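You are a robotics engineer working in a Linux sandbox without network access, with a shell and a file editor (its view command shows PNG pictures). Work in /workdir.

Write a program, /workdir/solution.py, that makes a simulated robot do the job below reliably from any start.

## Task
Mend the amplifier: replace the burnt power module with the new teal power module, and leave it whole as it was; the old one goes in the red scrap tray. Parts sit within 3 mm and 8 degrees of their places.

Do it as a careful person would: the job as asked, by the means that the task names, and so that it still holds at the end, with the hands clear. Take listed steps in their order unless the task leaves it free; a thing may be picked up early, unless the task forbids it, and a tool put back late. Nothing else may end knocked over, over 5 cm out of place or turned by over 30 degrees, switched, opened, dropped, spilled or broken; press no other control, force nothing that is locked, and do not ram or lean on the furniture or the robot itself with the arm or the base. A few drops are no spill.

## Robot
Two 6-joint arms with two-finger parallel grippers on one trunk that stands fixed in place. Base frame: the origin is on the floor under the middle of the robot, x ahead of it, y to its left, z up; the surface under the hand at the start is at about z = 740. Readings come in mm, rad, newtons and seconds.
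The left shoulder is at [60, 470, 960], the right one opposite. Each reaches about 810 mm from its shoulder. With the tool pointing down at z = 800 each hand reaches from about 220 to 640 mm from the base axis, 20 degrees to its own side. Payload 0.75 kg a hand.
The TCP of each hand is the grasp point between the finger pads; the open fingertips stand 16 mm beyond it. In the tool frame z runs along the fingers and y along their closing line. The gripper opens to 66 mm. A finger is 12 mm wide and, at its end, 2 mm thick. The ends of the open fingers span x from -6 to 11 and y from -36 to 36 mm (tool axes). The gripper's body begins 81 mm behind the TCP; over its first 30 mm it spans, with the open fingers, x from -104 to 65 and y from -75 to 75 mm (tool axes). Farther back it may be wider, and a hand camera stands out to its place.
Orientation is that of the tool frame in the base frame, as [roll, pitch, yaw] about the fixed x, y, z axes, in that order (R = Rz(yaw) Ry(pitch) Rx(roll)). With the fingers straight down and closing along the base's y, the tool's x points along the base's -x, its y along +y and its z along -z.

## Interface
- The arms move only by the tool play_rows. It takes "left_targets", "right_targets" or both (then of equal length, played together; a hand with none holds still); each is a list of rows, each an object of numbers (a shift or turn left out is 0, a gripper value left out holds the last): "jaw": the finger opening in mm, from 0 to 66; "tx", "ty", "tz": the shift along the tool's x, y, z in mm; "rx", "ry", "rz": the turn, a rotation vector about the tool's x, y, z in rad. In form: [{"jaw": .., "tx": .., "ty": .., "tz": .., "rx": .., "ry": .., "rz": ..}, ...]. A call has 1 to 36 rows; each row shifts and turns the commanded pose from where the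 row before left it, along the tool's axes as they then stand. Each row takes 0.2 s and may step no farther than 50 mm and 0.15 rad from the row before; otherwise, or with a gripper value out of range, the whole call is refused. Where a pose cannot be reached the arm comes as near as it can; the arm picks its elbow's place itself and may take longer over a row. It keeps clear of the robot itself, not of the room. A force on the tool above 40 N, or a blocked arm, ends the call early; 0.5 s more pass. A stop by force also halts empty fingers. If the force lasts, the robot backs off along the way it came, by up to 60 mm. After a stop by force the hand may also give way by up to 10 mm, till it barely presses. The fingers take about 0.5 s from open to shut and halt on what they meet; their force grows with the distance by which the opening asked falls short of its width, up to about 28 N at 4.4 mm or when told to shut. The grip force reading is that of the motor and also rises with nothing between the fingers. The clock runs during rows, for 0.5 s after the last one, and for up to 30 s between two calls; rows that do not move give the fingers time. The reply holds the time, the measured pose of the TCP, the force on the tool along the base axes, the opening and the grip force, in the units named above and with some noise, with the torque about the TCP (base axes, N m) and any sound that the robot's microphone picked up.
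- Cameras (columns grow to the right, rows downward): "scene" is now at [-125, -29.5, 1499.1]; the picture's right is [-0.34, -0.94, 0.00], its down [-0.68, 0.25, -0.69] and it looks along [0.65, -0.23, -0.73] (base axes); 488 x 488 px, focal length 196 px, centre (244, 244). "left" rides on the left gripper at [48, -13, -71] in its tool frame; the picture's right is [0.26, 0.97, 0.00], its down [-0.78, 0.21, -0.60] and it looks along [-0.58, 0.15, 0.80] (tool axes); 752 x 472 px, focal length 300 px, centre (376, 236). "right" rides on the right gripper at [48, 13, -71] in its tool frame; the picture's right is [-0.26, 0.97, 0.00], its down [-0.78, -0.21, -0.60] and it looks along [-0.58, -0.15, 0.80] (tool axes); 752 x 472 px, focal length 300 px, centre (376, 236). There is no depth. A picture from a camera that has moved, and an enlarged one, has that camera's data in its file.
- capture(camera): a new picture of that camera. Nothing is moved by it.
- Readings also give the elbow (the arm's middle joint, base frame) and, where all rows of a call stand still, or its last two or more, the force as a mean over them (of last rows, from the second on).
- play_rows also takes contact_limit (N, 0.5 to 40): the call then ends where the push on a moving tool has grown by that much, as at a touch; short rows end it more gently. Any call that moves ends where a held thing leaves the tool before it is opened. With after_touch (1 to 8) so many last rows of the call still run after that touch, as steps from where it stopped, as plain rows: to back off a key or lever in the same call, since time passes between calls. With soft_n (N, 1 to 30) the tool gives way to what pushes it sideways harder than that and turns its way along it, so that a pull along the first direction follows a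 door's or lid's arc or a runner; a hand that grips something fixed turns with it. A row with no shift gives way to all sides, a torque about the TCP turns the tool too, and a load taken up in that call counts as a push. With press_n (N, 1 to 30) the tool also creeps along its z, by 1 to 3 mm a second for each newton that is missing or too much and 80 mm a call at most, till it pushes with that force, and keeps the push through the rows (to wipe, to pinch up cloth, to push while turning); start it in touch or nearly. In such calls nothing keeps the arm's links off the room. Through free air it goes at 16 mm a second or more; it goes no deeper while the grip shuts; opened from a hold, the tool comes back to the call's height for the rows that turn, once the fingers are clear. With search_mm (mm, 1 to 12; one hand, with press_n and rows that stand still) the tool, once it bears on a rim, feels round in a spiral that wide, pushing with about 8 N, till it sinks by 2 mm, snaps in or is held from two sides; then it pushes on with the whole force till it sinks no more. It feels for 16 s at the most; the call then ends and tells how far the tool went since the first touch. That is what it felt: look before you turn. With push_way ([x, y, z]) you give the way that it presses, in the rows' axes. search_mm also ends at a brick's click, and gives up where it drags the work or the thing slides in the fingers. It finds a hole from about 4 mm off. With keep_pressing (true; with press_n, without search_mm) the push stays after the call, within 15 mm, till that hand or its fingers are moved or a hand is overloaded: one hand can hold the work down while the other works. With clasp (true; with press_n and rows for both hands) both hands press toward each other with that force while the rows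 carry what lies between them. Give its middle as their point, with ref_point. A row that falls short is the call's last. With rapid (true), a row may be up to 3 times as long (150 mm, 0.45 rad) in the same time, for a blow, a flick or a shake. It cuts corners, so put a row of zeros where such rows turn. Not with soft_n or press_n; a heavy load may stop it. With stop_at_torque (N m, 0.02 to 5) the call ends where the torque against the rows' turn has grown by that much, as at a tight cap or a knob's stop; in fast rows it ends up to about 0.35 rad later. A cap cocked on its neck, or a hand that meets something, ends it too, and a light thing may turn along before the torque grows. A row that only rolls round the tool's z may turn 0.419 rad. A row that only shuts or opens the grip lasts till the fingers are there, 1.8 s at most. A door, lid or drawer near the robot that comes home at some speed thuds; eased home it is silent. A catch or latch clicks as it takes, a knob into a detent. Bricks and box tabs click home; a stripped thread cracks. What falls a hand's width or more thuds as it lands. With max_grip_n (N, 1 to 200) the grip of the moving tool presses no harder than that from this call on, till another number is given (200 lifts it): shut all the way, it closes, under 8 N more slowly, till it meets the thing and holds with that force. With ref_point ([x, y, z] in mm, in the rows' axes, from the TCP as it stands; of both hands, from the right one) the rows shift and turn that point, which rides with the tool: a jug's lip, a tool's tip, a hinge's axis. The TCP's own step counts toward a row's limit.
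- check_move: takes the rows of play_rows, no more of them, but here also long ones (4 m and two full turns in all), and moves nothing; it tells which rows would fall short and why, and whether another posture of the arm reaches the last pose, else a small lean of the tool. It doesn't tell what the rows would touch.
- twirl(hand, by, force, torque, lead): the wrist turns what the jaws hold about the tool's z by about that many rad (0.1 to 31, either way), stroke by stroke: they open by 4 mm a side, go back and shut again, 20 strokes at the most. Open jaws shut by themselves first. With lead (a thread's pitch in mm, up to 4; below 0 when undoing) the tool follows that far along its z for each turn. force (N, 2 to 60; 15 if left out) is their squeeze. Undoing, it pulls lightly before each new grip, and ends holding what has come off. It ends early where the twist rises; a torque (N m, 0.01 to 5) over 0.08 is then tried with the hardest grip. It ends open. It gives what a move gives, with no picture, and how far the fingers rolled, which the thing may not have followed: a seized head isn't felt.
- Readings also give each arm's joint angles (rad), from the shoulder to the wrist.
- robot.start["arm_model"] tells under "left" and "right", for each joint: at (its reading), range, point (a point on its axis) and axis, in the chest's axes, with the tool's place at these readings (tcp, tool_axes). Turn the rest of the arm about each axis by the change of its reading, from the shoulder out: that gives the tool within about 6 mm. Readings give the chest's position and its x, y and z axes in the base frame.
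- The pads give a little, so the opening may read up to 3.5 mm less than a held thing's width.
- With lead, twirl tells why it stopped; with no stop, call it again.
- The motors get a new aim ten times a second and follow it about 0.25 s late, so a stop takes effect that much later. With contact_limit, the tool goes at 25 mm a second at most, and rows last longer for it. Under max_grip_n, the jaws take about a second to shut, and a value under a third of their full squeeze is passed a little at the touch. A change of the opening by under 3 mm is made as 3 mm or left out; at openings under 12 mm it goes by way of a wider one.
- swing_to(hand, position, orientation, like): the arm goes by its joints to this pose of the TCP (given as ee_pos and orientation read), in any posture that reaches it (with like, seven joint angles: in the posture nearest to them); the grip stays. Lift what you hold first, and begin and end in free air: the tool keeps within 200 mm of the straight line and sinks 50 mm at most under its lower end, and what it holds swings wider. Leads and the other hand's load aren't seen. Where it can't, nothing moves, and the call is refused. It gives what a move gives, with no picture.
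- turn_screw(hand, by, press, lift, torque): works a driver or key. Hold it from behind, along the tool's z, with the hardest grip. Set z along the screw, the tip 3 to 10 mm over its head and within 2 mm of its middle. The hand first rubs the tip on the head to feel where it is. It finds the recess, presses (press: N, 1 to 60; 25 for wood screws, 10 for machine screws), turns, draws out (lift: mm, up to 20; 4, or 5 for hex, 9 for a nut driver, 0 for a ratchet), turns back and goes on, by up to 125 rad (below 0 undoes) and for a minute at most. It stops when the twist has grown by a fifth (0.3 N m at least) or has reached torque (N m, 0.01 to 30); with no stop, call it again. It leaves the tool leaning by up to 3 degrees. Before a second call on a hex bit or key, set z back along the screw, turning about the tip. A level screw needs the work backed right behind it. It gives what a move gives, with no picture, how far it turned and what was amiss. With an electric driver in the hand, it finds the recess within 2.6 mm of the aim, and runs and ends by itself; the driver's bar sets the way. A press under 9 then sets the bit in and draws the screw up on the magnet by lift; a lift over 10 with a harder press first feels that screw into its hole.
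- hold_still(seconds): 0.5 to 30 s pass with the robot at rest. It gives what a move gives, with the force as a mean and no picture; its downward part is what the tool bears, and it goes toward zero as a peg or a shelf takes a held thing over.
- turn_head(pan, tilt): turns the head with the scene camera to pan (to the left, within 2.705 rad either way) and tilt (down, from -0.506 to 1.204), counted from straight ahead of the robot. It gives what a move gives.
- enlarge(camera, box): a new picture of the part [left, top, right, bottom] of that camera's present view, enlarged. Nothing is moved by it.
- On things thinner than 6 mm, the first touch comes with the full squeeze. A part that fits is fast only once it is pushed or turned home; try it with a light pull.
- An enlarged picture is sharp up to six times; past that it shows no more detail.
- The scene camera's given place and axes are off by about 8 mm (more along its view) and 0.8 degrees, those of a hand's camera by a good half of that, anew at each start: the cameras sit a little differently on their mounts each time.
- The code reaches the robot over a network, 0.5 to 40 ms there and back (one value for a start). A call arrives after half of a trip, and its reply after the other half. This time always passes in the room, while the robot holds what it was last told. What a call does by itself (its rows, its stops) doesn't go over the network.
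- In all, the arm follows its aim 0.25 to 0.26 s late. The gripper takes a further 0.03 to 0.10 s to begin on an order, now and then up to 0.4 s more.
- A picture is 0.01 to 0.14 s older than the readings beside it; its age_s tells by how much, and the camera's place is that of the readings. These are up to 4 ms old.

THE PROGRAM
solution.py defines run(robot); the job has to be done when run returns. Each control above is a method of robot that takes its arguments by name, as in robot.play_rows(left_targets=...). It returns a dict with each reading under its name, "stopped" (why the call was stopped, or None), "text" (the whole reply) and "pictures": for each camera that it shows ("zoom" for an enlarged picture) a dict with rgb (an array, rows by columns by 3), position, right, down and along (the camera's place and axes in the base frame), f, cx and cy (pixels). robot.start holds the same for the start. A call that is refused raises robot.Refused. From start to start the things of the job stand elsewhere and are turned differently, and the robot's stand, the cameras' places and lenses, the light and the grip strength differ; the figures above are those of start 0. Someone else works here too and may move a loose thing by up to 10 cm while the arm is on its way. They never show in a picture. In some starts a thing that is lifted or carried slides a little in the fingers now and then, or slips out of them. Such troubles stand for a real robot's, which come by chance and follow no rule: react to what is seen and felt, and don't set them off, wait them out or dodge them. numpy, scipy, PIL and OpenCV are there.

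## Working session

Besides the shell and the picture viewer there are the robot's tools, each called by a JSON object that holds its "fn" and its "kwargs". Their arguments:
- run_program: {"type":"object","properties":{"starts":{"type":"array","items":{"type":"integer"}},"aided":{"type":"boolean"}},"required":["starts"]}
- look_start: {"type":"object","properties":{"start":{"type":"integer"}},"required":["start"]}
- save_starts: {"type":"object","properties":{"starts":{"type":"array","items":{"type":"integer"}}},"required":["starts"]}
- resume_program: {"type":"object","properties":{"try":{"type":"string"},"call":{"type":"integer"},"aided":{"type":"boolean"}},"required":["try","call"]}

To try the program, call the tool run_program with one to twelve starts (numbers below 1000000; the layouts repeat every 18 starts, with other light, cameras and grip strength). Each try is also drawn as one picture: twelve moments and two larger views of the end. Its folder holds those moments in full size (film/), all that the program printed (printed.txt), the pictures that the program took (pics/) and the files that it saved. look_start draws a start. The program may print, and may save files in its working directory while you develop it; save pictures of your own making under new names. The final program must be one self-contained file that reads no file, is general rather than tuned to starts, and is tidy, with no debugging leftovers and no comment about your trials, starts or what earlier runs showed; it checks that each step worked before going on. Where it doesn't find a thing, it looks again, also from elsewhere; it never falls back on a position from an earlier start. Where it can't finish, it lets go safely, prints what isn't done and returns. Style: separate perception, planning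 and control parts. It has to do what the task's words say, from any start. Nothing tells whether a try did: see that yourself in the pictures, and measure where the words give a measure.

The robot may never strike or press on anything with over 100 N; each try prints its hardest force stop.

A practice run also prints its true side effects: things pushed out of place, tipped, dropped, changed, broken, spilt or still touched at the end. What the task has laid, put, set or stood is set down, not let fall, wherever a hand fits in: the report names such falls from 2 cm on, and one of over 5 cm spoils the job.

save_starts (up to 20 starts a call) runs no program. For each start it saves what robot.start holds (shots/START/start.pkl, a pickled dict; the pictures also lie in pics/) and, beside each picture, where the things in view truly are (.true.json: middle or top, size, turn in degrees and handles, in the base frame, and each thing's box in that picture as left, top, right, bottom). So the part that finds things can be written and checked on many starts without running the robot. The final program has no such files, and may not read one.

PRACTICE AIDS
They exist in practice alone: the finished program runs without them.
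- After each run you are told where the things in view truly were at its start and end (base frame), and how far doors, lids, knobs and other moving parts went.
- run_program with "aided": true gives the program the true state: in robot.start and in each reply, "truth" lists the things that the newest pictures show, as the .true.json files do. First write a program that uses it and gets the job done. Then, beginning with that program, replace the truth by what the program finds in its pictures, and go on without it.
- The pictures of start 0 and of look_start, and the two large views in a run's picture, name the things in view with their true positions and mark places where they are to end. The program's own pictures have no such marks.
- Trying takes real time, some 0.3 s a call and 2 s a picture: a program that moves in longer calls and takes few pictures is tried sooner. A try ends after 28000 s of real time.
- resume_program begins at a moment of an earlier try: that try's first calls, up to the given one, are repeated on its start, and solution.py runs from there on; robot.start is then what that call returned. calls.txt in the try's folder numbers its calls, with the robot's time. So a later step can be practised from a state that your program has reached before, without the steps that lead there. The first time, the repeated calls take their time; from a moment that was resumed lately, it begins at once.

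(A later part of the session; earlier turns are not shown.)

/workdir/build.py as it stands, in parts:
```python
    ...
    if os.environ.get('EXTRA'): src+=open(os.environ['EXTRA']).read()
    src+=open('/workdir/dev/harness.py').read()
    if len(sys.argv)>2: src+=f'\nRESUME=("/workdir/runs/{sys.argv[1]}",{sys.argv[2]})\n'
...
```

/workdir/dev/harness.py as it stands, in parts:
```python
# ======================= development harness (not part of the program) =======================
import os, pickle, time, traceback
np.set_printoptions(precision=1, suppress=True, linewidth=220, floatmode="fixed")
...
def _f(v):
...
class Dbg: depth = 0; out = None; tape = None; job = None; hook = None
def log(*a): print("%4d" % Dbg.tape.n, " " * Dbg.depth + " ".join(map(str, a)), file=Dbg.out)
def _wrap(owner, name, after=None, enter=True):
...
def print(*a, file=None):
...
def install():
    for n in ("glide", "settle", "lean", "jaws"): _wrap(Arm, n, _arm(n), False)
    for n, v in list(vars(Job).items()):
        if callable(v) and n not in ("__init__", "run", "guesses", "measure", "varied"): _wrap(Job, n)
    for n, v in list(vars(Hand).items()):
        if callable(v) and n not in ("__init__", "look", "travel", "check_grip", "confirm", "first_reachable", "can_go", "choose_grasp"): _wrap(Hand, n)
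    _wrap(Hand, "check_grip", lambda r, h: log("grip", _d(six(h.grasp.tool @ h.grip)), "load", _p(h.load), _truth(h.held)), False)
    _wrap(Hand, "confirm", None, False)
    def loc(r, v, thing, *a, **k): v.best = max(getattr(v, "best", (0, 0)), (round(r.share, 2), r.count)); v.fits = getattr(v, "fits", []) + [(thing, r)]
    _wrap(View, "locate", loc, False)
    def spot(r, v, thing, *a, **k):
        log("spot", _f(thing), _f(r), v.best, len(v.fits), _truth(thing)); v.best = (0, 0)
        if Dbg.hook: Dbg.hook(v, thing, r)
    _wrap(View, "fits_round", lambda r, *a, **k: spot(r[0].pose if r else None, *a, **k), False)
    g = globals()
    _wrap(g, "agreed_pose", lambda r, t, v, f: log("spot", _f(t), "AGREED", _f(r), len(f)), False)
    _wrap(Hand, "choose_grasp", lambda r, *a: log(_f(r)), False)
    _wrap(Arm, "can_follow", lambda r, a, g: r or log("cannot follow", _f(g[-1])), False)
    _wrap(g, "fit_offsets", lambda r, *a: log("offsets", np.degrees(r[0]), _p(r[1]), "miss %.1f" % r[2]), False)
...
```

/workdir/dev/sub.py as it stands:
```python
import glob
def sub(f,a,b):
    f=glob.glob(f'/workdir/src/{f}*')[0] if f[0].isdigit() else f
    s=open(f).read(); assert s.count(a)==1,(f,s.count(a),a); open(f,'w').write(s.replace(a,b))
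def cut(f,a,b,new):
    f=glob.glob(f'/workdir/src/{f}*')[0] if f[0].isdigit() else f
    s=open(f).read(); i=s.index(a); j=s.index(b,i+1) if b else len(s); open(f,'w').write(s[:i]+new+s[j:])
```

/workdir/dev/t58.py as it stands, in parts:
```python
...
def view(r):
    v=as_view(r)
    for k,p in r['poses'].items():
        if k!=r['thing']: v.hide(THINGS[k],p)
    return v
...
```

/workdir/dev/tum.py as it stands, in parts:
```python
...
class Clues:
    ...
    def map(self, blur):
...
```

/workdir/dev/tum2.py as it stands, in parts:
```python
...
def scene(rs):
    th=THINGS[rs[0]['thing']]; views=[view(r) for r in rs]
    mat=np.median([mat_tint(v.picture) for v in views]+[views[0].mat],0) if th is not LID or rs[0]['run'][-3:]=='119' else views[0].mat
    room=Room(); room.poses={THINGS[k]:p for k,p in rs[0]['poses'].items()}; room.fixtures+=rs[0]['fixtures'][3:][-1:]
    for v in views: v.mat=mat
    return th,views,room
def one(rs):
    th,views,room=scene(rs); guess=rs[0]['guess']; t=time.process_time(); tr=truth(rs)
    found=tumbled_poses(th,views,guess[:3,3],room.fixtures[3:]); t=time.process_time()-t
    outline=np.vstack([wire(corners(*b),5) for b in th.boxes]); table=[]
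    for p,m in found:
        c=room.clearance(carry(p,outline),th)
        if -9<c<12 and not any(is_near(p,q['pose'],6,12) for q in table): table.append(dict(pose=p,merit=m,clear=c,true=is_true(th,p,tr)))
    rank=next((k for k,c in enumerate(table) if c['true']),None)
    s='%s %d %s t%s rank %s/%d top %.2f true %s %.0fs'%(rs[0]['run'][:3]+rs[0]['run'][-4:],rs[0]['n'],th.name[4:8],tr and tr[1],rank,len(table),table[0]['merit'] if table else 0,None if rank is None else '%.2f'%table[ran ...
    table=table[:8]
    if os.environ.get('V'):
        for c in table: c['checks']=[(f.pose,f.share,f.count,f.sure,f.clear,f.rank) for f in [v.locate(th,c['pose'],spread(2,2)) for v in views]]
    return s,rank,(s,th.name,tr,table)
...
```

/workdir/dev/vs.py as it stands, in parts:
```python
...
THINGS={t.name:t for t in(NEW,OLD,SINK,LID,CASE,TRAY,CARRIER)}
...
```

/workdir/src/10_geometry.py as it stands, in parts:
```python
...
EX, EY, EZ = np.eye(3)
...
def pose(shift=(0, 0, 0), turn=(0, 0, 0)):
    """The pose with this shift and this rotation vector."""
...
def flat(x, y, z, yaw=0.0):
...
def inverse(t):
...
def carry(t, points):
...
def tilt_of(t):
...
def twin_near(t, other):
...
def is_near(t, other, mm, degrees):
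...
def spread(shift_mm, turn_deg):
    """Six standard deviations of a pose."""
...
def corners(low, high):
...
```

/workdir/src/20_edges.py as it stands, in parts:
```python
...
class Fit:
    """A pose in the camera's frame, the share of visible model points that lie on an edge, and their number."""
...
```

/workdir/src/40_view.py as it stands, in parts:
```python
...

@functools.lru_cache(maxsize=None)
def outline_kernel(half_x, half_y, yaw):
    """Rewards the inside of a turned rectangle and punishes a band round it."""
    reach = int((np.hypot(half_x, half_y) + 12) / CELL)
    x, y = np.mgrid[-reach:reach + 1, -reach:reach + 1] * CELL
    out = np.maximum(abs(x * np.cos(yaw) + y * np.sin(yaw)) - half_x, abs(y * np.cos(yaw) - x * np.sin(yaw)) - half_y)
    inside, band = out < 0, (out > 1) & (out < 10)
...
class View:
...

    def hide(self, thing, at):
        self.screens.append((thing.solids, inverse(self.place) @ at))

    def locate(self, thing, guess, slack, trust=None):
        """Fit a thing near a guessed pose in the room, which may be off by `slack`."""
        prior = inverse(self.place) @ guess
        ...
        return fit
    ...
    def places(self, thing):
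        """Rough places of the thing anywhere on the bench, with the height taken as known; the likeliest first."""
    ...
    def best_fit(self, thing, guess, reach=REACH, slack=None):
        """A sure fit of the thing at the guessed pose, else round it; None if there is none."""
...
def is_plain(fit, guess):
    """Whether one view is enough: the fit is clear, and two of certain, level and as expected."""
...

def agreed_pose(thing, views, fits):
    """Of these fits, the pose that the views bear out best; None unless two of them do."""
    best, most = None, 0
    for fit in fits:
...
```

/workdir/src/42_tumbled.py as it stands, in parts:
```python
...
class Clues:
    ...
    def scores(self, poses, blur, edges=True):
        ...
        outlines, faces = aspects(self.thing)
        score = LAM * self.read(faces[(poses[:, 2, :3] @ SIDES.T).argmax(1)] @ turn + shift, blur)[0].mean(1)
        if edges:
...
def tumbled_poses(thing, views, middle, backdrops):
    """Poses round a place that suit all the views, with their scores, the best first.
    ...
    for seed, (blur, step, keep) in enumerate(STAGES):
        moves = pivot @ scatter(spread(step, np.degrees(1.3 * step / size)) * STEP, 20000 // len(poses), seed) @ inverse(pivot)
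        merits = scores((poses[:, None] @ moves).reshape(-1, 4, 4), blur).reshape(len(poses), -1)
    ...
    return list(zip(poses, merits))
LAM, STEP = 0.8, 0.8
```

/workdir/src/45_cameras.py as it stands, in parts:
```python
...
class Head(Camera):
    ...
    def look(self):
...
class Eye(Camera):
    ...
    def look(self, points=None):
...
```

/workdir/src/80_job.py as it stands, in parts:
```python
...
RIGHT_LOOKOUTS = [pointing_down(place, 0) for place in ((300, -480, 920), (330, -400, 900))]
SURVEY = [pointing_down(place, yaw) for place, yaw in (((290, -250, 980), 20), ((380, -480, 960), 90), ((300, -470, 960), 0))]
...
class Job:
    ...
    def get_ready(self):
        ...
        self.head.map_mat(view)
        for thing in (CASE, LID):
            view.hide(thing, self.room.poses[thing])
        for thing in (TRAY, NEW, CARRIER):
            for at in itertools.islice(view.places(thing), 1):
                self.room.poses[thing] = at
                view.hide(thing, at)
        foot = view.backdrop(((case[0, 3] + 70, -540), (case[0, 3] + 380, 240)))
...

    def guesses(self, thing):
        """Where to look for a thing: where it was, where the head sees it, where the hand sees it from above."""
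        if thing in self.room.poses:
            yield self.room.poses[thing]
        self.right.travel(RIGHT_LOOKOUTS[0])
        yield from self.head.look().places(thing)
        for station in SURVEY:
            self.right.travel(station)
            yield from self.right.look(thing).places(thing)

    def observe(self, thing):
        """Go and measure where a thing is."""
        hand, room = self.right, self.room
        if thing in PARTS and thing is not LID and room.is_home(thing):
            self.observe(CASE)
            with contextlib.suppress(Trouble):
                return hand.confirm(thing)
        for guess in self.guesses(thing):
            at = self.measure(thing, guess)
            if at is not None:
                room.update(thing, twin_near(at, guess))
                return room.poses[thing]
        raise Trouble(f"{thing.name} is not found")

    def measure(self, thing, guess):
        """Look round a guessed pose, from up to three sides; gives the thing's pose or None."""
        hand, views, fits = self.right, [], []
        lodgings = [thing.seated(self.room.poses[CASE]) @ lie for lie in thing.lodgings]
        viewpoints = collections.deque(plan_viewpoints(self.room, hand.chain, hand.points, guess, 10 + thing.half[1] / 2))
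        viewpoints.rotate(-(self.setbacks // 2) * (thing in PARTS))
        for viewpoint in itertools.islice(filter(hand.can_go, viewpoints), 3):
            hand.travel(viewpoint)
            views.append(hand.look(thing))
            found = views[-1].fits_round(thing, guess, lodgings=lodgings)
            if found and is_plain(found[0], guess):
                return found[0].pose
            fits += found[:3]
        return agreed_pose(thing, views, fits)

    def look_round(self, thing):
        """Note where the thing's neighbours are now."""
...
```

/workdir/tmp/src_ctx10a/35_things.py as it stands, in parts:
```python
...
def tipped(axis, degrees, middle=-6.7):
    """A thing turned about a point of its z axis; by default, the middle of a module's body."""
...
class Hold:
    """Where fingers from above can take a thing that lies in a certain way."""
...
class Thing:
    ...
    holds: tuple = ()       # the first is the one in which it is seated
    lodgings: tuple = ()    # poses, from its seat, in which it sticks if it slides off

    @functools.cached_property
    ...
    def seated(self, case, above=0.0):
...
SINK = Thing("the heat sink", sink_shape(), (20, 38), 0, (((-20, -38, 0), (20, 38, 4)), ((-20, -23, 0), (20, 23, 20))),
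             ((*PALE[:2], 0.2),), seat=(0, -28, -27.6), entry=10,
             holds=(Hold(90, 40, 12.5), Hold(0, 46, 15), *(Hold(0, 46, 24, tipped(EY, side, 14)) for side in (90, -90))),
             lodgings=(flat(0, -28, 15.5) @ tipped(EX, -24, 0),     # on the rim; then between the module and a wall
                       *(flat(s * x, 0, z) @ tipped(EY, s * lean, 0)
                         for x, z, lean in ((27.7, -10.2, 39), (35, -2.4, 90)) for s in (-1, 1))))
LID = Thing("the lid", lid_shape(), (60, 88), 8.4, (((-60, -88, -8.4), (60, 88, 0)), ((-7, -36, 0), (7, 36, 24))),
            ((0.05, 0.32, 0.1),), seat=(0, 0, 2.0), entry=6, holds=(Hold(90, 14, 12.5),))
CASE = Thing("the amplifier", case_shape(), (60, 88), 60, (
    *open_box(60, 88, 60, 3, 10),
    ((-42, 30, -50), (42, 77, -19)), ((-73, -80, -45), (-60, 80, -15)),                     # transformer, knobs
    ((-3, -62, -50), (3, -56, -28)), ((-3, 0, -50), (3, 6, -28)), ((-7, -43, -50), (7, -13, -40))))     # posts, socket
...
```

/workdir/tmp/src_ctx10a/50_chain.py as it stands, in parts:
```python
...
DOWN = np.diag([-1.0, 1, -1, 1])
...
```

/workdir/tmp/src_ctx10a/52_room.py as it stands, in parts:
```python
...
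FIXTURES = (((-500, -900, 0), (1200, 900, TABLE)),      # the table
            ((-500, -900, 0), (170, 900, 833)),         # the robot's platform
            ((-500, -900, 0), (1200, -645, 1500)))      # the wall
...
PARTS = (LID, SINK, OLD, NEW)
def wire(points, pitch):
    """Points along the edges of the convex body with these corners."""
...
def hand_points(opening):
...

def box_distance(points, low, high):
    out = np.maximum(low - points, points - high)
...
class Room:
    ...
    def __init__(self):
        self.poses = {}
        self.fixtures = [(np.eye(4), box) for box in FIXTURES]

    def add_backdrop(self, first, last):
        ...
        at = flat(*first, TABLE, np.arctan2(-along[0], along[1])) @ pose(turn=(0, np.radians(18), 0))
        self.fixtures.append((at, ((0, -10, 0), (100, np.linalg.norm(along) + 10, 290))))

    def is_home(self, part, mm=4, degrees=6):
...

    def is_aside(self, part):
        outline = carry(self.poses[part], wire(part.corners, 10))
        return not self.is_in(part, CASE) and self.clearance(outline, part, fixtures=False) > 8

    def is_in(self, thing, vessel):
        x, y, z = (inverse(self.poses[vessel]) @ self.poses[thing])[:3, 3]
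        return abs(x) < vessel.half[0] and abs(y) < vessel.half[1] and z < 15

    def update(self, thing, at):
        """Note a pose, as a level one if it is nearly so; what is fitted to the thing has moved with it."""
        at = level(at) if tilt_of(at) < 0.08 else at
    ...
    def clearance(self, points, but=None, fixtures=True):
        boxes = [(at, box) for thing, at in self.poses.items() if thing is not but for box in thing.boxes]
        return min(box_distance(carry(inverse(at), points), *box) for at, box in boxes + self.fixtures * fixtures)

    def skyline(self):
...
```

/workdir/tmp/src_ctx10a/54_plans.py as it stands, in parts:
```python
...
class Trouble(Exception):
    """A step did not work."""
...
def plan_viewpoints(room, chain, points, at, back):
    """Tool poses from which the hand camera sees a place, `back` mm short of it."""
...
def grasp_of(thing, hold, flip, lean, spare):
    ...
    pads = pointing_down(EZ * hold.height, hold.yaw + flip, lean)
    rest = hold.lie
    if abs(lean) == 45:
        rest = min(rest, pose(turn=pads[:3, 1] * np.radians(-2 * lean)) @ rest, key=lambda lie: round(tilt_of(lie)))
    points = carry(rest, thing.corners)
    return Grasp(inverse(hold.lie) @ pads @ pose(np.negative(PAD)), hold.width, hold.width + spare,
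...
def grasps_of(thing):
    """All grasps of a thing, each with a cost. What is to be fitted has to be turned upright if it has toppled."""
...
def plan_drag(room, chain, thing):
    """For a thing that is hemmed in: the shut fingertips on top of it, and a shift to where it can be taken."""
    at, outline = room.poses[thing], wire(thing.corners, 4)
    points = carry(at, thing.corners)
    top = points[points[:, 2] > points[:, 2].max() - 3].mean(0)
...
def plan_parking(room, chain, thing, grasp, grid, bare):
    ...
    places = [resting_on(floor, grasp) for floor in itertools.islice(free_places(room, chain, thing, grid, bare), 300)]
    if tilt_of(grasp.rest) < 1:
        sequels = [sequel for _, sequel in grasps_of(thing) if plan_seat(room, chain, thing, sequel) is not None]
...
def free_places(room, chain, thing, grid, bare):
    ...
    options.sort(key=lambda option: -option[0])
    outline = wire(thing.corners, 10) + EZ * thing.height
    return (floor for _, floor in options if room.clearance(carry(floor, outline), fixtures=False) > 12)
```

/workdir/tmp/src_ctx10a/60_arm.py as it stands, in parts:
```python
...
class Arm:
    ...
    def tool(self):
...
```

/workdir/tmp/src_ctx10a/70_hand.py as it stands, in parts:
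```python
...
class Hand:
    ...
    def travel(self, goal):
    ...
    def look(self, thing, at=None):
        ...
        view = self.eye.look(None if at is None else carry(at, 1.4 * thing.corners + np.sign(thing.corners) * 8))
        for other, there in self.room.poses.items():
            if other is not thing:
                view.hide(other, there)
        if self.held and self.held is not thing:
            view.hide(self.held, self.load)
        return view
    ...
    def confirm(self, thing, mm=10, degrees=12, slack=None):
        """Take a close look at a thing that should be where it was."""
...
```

```bash
cd /workdir && cat > tmp/ed.py <<'E'
from sub import *
sub('42',"\nLAM, STEP = 0.8, 0.8\n",'''


def confirmed_pose(thing, views, scored):
    """Of the best few of these poses, the one that the views bear out best, closely fitted; None if they bear out none."""
    best, most = None, 0
    for at, score in scored[:10]:
        fits = [view.locate(thing, at, spread(2, 2)) for view in views]
        fits = [fit for fit in fits if fit.sure and is_near(fit.pose, at, 6, 10)]
        support = score + 0.1 * sum(fit.share for fit in fits)
        if any(fit.clear for fit in fits) and score > scored[0][1] - 0.15 and support > most:
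            best, most = max(fits, key=Fit.merit).pose, support
    return best
''')
sub('42',"LAM * self.read","0.8 * self.read")
sub('42',"spread(step, np.degrees(1.3 * step / size)) * STEP","spread(0.8 * step, np.degrees(step / size))")
cut('40','\n\ndef agreed_pose',None,'')
# things
sub('35','''    lodgings: tuple = ()    # poses, from its seat, in which it sticks if it slides off
''','')
cut('35','             holds=(Hold(90, 40, 12.5)','LID = ','''             holds=(Hold(90, 40, 12.5), Hold(0, 46, 15), *(Hold(0, 46, 24, tipped(EY, side, 14)) for side in (90, -90)),
                    *(Hold(90, 40, 27, tipped(EX, side, 12)) for side in (90, -90)),
                    *(Hold(90, 40, 5, tipped(EX, 180, 5) @ flat(0, end, 0)) for end in (15, -15))))
''')
# room
sub('52','''        self.fixtures = [(np.eye(4), box) for box in FIXTURES]
''','''        self.backdrops = []     # as (pose, box)
''')
sub('52','self.fixtures.append(','self.backdrops.append(')
cut('52','    def is_aside(','    def is_in(','''    def is_aside(self, part):
        """Whether it lies level, outside the case and free of the other things."""
        at = self.poses[part]
        return tilt_of(at) < 0.08 and not self.is_in(part, CASE) and self.clearance(carry(at, body_points(part)), part, False) > 8

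    def can_lie(self, part, at):
        """Whether in this pose it would neither hang in the air nor be sunk into something."""
        return -7 < self.clearance(carry(at, body_points(part)), part) < 10

''')
sub('52','''        return min(box_distance(carry(inverse(at), points), *box) for at, box in boxes + self.fixtures * fixtures)
''','''        if fixtures:
            boxes += [(np.eye(4), box) for box in FIXTURES] + self.backdrops
        return min(box_distance(carry(inverse(at), points), *box) for at, box in boxes)
''')
sub('52','''def box_distance(''','''@functools.lru_cache(maxsize=None)
def body_points(thing):
    return np.vstack([wire(corners(*box), 5) for box in thing.boxes])


def box_distance(''')
sub('54','''    at, outline = room.poses[thing], wire(thing.corners, 4)
''','''    at, outline = room.poses[thing], body_points(thing)
''')
sub('54',"outline = wire(thing.corners, 10) + EZ","outline = body_points(thing) + EZ")
# plans
sub('54','''    rest = hold.lie
    if abs(lean) == 45:
        rest = min(rest, pose(turn=pads[:3, 1] * np.radians(-2 * lean)) @ rest, key=lambda lie: round(tilt_of(lie)))
''','''
    def turned(to):
        return pose(turn=pads[:3, 1] * np.radians(to - lean)) @ hold.lie

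    rest = min(hold.lie, turned(-lean if abs(lean) == 45 else lean), key=lambda lie: round(tilt_of(lie)))
    if thing is SINK:
        rest = next((lie for lie in (rest, *map(turned, (45, -45, -70))) if tilt_of(lie) < RIGHTING), rest)
''')
sub('54','''PAD = ''','''RIGHTING = 1.2              # the heat sink settles upright from a tilt under this
PAD = ''')
sub('54',"    if tilt_of(grasp.rest) < 1:","    if tilt_of(grasp.rest) < RIGHTING:")
# hand and job
sub('70','''        for other, there in self.room.poses.items():
            if other is not thing:
                view.hide(other, there)
''','''        view.hide(self.room.poses, but=thing)
''')
sub('70',"view.hide(self.held, self.load)","view.hide({self.held: self.load})")
cut('40','    def hide(self','    def locate','''    def hide(self, poses, but=None):
        """Let the things in these poses hide what is behind them."""
        self.screens += [(thing.solids, inverse(self.place) @ at) for thing, at in poses.items() if thing is not but]

''')
sub('80','''        for thing in (CASE, LID):
            view.hide(thing, self.room.poses[thing])
''','''        view.hide(self.room.poses)
''')
sub('80',"view.hide(thing, at)","view.hide({thing: at})")
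cut('80','    def guesses(','    def look_round(','''    def guesses(self, thing):
        """Where to look for a thing: where it was, where the head sees it, in the case, where the hand sees it."""
        if thing in self.room.poses:
            yield self.room.poses[thing]
        self.right.travel(RIGHT_LOOKOUTS[0])
        view = self.head.look()
        view.hide(self.room.poses, but=thing)
        yield from itertools.islice(view.places(thing), 5)
        if thing in PARTS:
            yield thing.seated(self.room.poses[CASE])
        for station in SURVEY:
            self.right.travel(station)
            yield from itertools.islice(self.right.look(thing).places(thing), 2)

    def observe(self, thing):
        """Go and measure where a thing is."""
        hand, room, tried = self.right, self.room, []
        if thing in PARTS and thing is not LID and room.is_home(thing):
            self.observe(CASE)
            with contextlib.suppress(Trouble):
                return hand.confirm(thing)
        for guess in self.guesses(thing):
            if any(is_near(guess, other, 35, 180) for other in tried):
                continue
            tried.append(guess)
            at = self.measure(thing, guess)
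            if at is not None:
                room.update(thing, twin_near(at, guess))
                return room.poses[thing]
        raise Trouble(f"{thing.name} is not found")

    def measure(self, thing, guess):
        """Look round a guessed pose, from up to three sides; gives the thing's pose or None."""
        hand, room, views = self.right, self.room, []
        viewpoints = collections.deque(plan_viewpoints(room, hand.chain, hand.points, guess, 10 + thing.half[1] / 2))
        viewpoints.rotate(-(self.setbacks // 2) * (thing in PARTS))
        for viewpoint in itertools.islice(filter(hand.can_go, viewpoints), 3):
            hand.travel(viewpoint)
            views.append(hand.look(thing))
            fit = views[-1].best_fit(thing, guess)
            if fit and is_plain(fit, guess) and (thing not in PARTS or room.can_lie(thing, fit.pose)):
                return fit.pose
            if fit and thing not in PARTS:
                guess = fit.pose
        if not views or thing not in PARTS:
            return None
        scored = tumbled_poses(thing, views, guess[:3, 3], room.backdrops)
        return confirmed_pose(thing, views, [(at, score) for at, score in scored if room.can_lie(thing, at)])

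''')
h='dev/harness.py'
sub(h,'''_wrap(View, "fits_round", lambda r, *a, **k: spot(r[0].pose if r else None, *a, **k), False)''','''_wrap(View, "best_fit", lambda r, *a, **k: spot(r.pose if r else None, *a, **k), False)''')
sub(h,'''_wrap(g, "agreed_pose", lambda r, t, v, f: log("spot", _f(t), "AGREED", _f(r), len(f)), False)''','''_wrap(g, "confirmed_pose", lambda r, t, v, f: log("spot", _f(t), "AGREED", _f(r), [(_f(a), round(float(s), 2)) for a, s in f[:1]]), False)
    _wrap(Room, "can_lie", lambda r, room, t, at: r or sys._getframe(2).f_code.co_name != "measure" or log("spot", _f(t), "CANNOT LIE", room.clearance(carry(at, body_points(t)), t)), False)''')
sub(h,"import os, pickle","import os, sys, pickle")
sub('dev/t58.py',"v.hide(THINGS[k],p)","v.hide({THINGS[k]:p})")
sub('dev/tum2.py',"room.fixtures+=rs","room.backdrops=rs")
sub('dev/tum2.py',"room.fixtures[3:]","room.backdrops")
E
PYTHONPATH=$PYTHONPATH:dev:. python3 tmp/ed.py; grep -n "fixtures\|LIKELY\|lodg" src/*; cat dev/x3.py; cat > dev/t78.py <<'E'
from dl import *
for c,g in sorted(grasps_of(SINK),key=lambda o:o[0]):
    if g.opening-g.width==14 and tilt_of(g.tool@DOWN)>0.9 and tilt_of(g.rest)<1.2:
        t=g.rest@g.tool; print('%.0f'%c,'tool z in sink',g.tool[:3,2].round(2),'at',g.tool[:3,3].round(),'rest tilt %.0f lean %.0f low %.0f'%(np.degrees(tilt_of(g.rest)),np.degrees(tilt_of(t@DOWN)),carry(t,hand_points(54))[:,2].min()))
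E
PYTHONPATH=$PYTHONPATH:dev:. python3 dev/t78.py | awk '{k=$(NF-4)" "$(NF-2)" "$NF; if(!(k in s)){s[k]=1;print}}'
```

```text
src/52_room.py:74:    def clearance(self, points, but=None, fixtures=True):
src/52_room.py:76:        if fixtures:
src/54_plans.py:171:    return (floor for _, floor in options if room.clearance(carry(floor, outline), fixtures=False) > 12)
# dev only: open the fingers somewhere on the way, to practise the recovery
import os
_DROPS = {}
_travel = Hand.travel
def _drop_travel(self, goal):
    seed = int(abs(self.arm.robot.start["left_ee_pos"][0] * 10))
    if self.held and _DROPS.get(self.held, 0) < _WANT.get(self.held, 0) and tilt_of(self.load) < 0.3 and self.grasp.fits_case:
        k = _DROPS[self.held] = _DROPS.get(self.held, 0) + 1
        rng = np.random.default_rng([seed, k, PARTS.index(self.held)])
        route = [self.arm.tool] + plan_route(self.room, self.chain, self.points, self.arm.tool, goal)
        steps = [s for a, b in zip(route, route[1:]) for s in between(a, b, int(np.linalg.norm((a - b)[:3, 3]) / 15) + 1)]
        self.arm.glide(*steps[:rng.integers(1, len(steps) + 1)], pace=60)
        self.arm.jaws(self.grasp.width + 6); self.arm.jaws(self.grasp.width + 6); self.arm.glide(raised(self.arm.tool, 25)); self.arm.jaws(0)
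        log("DROP", self.held.name, _p(self.load)); print("DROP", self.held.name, k)
        raise Trouble("dropped")
    return _travel(self, goal)
Hand.travel = _drop_travel
_WANT = {NEW: 1}
41 tool z in sink [ 0.87  0.   -0.5 ] at [-16.   0.  21.] rest tilt 15 lean 45 low 12
41 tool z in sink [-0.87  0.   -0.5 ] at [19.  0. 16.] rest tilt 15 lean 45 low 9
41 tool z in sink [ 0.   -0.87 -0.5 ] at [-0. 24. 14.] rest tilt 15 lean 45 low 13
41 tool z in sink [-0.    0.87 -0.5 ] at [  0. -21.  19.] rest tilt 15 lean 45 low 16
60 tool z in sink [ 0.97  0.   -0.26] at [-18.   0.  19.] rest tilt 30 lean 45 low 18
60 tool z in sink [-0.97  0.   -0.26] at [19.  0. 14.] rest tilt 30 lean 45 low 15
60 tool z in sink [ 0.   -0.97 -0.26] at [ 0. 24. 12.] rest tilt 30 lean 45 low 25
60 tool z in sink [-0.    0.97 -0.26] at [  0. -23.  17.] rest tilt 30 lean 45 low 28
79 tool z in sink [ 1.  0. -0.] at [-19.   0.  17.] rest tilt 45 lean 45 low 22
79 tool z in sink [-1.  0. -0.] at [19.  0. 11.] rest tilt 45 lean 45 low 19
79 tool z in sink [ 0. -1. -0.] at [ 0. 24.  9.] rest tilt 45 lean 45 low 34
79 tool z in sink [ 0.  1. -0.] at [  0. -24.  15.] rest tilt 45 lean 45 low 37
102 tool z in sink [0.87 0.   0.5 ] at [-19.   0.  12.] rest tilt 50 lean 70 low -3
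102 tool z in sink [0.   0.87 0.5 ] at [ -0. -24.  10.] rest tilt 50 lean 70 low 13
112 tool z in sink [0.97 0.   0.26] at [-19.   0.  14.] rest tilt 60 lean 45 low 24
112 tool z in sink [-0.97  0.    0.26] at [18.  0.  9.] rest tilt 60 lean 45 low 21
112 tool z in sink [-0.   -0.97  0.26] at [ 0. 23.  7.] rest tilt 60 lean 45 low 40
112 tool z in sink [0.   0.97 0.26] at [  0. -24.  12.] rest tilt 60 lean 45 low 43
136 tool z in sink [0.71 0.   0.71] at [-18.   0.  10.] rest tilt 65 lean 70 low -2
136 tool z in sink [0.   0.71 0.71] at [ -0. -23.   8.] rest tilt 65 lean 70 low 18
136 tool z in sink [-0.    0.71  0.71] at [  0. -23.   1.] rest tilt 65 lean 70 low 15
136 tool z in sink [-0.    0.71  0.71] at [0. 7. 1.] rest tilt 65 lean 70 low -12
```

```bash
cd /workdir; ls; wc -l src/*; cat src/54_plans*
```

```text
__pycache__
build.py
dev
mont.py
pics
runs
shots
solution.py
src
start0
tmp
   15 src/00_head.py
  110 src/10_geometry.py
  256 src/20_edges.py
  135 src/30_shapes.py
   87 src/35_things.py
  177 src/40_view.py
  126 src/42_tumbled.py
   95 src/45_cameras.py
   51 src/50_chain.py
   83 src/52_room.py
  173 src/54_plans.py
  164 src/60_arm.py
  194 src/70_hand.py
  326 src/80_job.py
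 1992 total
# ---------------------------------------------------------------------------
# Planning: routes, viewpoints, grasps and free places
# ---------------------------------------------------------------------------

BACK = pose((0, 0, -35))    # from a grasp to where the hand stops to look
EASY = 20                   # the arm's ease that fine work needs
RIGHTING = 1.2              # the heat sink settles upright from a tilt under this
PAD = (2.8, 0, 9)           # the middle of the finger pads in the tool's frame


class Trouble(Exception):
    """A step did not work."""


@dataclasses.dataclass
class Grasp:
    tool: np.ndarray    # the tool's pose in the thing's frame
    width: float
    opening: float
    fits_case: bool     # whether the thing can be seated in this grasp
    rest: np.ndarray    # the thing's pose over a floor when it is set down, as near upright as the hand can turn it


def heading(tool):
    """The tool's turn about the vertical, counted from the middle of the right wrist's range."""
    return wrap(yaw_of(tool @ DOWN) - np.pi / 4)


def cruising(room, points, tool):
    """The pose, raised if need be till the hand and its load are well above all things."""
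    return raised(tool, max(0.0, room.skyline() + 22 - carry(tool, points)[:, 2].min()))


def plan_route(room, chain, points, here, goal):
    """Up, across and down; across in a lane nearer to the robot if need be. None if there is no free way.
    `points` outline the hand and its load."""
    move = gap(goal, here)
    if np.linalg.norm(move[:2]) < 12 and np.linalg.norm(move[3:]) < 0.2:
        return [goal]
    for extra, inward in sorted(itertools.product((0, 30, 60, 90), (0, 50, 100, 150, 200, 250)), key=sum):
        first, last = (raised(cruising(room, points, end), extra) for end in (here, goal))
        lane = max(first[0, 3], last[0, 3]) - inward
        enter, leave = (shifted(end, EX * min(0, lane - end[0, 3])) for end in (first, last))
        middle = min(twins(between(enter, leave, 2)[0]), key=lambda twin: abs(2 * heading(twin) - heading(first) - heading(last)))
        stops = [here, first, enter, middle, leave, last, goal]
        steps = [first] + [step for start, end in zip(stops[1:5], stops[2:6]) for step in between(start, end, 5)]
        clear = np.array([room.clearance(carry(step, points)) for step in steps])
        needed = np.minimum(np.clip(clear[-1], 1, 13), np.maximum.accumulate(clear)) - 1    # a tight start may be left
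        if np.all(clear > needed) and clear[-1] > 0 and all(chain.solve(step, chain.at) is not None for step in steps):
            return [end for start, end in zip(stops, stops[1:]) if not np.allclose(start, end)]
    return None


def is_workable(room, chain, points, tool, margin, but=None, ease=12):
    return (room.clearance(carry(tool, points), but) > margin
            and chain.ease(tool) > ease and chain.ease(raised(cruising(room, points, tool), 15)) > 10)


def plan_viewpoints(room, chain, points, at, back):
    """Tool poses from which the hand camera sees a place, `back` mm short of it."""
    for height, yaw in itertools.product((75, 130), (90, 45, 0, 135, -45)):
        tool = cruising(room, points, pointing_down(at[:3, 3] + EZ * height, yaw) @ pose((back, 0, 0)))
        if is_workable(room, chain, points, tool, 15):
            yield tool


def grasp_of(thing, hold, flip, lean, spare):
    """With the hand flipped and leaning by these degrees. From a lean of 45 to the opposite one is a quarter turn."""
    pads = pointing_down(EZ * hold.height, hold.yaw + flip, lean)

    def turned(to):
        return pose(turn=pads[:3, 1] * np.radians(to - lean)) @ hold.lie

    rest = min(hold.lie, turned(-lean if abs(lean) == 45 else lean), key=lambda lie: round(tilt_of(lie)))
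    if thing is SINK:
        rest = next((lie for lie in (rest, *map(turned, (45, -45, -70))) if tilt_of(lie) < RIGHTING), rest)
    points = carry(rest, thing.corners)
    return Grasp(inverse(hold.lie) @ pads @ pose(np.negative(PAD)), hold.width, hold.width + spare,
                 fits_case=hold is thing.holds[0] and abs(lean) <= 15,
                 rest=shifted(rest, -np.r_[points[:, :2].mean(0), points[:, 2].min()]))


@functools.lru_cache(maxsize=None)
def grasps_of(thing):
    """All grasps of a thing, each with a cost. What is to be fitted has to be turned upright if it has toppled."""
    costs = []
    for hold, flip, lean, spare in itertools.product(thing.holds, (0, 180), (0, 15, -15, 30, -30, 45, -45), (14, 8)):
        grasp = grasp_of(thing, hold, flip, lean, spare)
        cost = abs(lean) / 2 + 3 * (14 - spare) + 20 * (hold.width < 30) + (0 if thing.is_module else flip)
        costs.append((cost + 100 * tilt_of(grasp.rest) * (thing is not OLD), grasp))
    return costs


def plan_seat(room, chain, thing, grasp):
    """The thing's pose in the case's frame if it can be seated in this grasp, else None.
    Lid and heat sink go back the way round they were."""
    case = room.poses[CASE]
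    seats = twins(thing.seated(np.eye(4)))[:1 + thing.is_module] * grasp.fits_case
    for seat in sorted(seats, key=lambda seat: abs(heading(case @ seat @ grasp.tool))):
        if is_workable(room, chain, hand_points(grasp.opening), case @ seat @ grasp.tool, 1, thing, EASY):
            return seat
    return None


def can_take(room, chain, thing, at, grasp, margin=2.3, ease=EASY):
    ends = at @ grasp.tool, at @ grasp.tool @ BACK
    return (tilt_of(at @ grasp.tool @ DOWN) < 0.9
            and all(is_workable(room, chain, hand_points(grasp.opening), end, margin, thing, ease) for end in ends))


def plan_grasps(room, chain, thing):
    """Grasps of a thing where it lies, the best first; those in which it can be seated come before the others."""
    at = room.poses[thing]

    def cost(option):
        tool = at @ option[1].tool
        return option[0] + np.degrees(tilt_of(tool @ DOWN)) + abs(np.degrees(heading(tool))) / 10

    options = [grasp for _, grasp in sorted(grasps_of(thing), key=cost)]
    direct = [grasp for grasp in options if plan_seat(room, chain, thing, grasp) is not None]
    for grasps, margin, ease in ((direct, 2.3, EASY), (direct, 2.3, 15), (options, 2.3, EASY), (options, 0.5, 12)):
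        yield from (grasp for grasp in grasps if can_take(room, chain, thing, at, grasp, margin, ease))


def plan_drag(room, chain, thing):
    """For a thing that is hemmed in: the shut fingertips on top of it, and a shift to where it can be taken."""
    at, outline = room.poses[thing], body_points(thing)
    points = carry(at, thing.corners)
    top = points[points[:, 2] > points[:, 2].max() - 3].mean(0)
    for distance, angle in itertools.product((20, 35, 50), np.radians(range(0, 360, 30))):
        shift = distance * np.array([np.cos(angle), np.sin(angle), 0])
        if (all(room.clearance(carry(shifted(at, shift * k + 4 * EZ), outline), thing) > -2 for k in (0.5, 1))
                and any(can_take(room, chain, thing, shifted(at, shift), grasp, 1, 12) for _, grasp in grasps_of(thing))):
            for tool in (pointing_down(top + 16 * EZ, yaw) for yaw in (90, 45, 0, 135)):
                if all(is_workable(room, chain, hand_points(0), shifted(tool, shift * k), 1, thing) for k in (0, 1)):
                    return tool, shift
    raise Trouble(f"{thing.name} is hemmed in")


def resting_on(floor, grasp):
    """The pose of a held thing on a place, the way round in which it is easier to set down."""
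    return min((twin @ grasp.rest for twin in twins(floor)), key=lambda at: abs(heading(at @ grasp.tool)))


def plan_parking(room, chain, thing, grasp, grid, bare):
    """Poses for a held thing; first those from which the next grasp seats it, or turns it further upright."""
    places = [resting_on(floor, grasp) for floor in itertools.islice(free_places(room, chain, thing, grid, bare), 300)]
    if tilt_of(grasp.rest) < RIGHTING:
        sequels = [sequel for _, sequel in grasps_of(thing) if plan_seat(room, chain, thing, sequel) is not None]
    else:
        sequels = [sequel for _, sequel in grasps_of(thing) if tilt_of(sequel.rest) < tilt_of(grasp.rest) - 1]
    yield from (at for at in places if any(can_take(room, chain, thing, at, sequel, ease=EASY + 3) for sequel in sequels))
    yield from places


def free_places(room, chain, thing, grid, bare):
    """Places for a thing on bare mat, away from the amplifier; the roomiest first."""
    bare = cv2.distanceTransform(np.pad(bare, 1).astype(np.uint8), cv2.DIST_L2, 5)[1:-1, 1:-1] * CELL
    reach = np.linalg.norm(grid[..., :2] - chain.points[1][:2], axis=-1)
    away = np.linalg.norm(grid[..., :2] - room.poses[CASE][:2, 3], axis=-1)
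    options = []
    for yaw, half in ((0, thing.half), (-np.pi / 2, thing.half[::-1])):
        footprint = np.ones([2 * int(side / CELL) + 1 for side in half], np.uint8)
        spare = cv2.erode(bare.astype(np.float32), footprint, borderValue=0)
        merit = np.minimum(spare, 55) - np.abs(reach - 380) / 12 - away / 60
        allowed = (spare > 12) & (reach > 260) & (away > 150 + max(half))
        options += [(merit[i, j], flat(*grid[i, j], yaw))
                    for i, j in np.argwhere(allowed[::4, ::4]) * 4]
    options.sort(key=lambda option: -option[0])
    outline = body_points(thing) + EZ * thing.height
    return (floor for _, floor in options if room.clearance(carry(floor, outline), fixtures=False) > 12)
```

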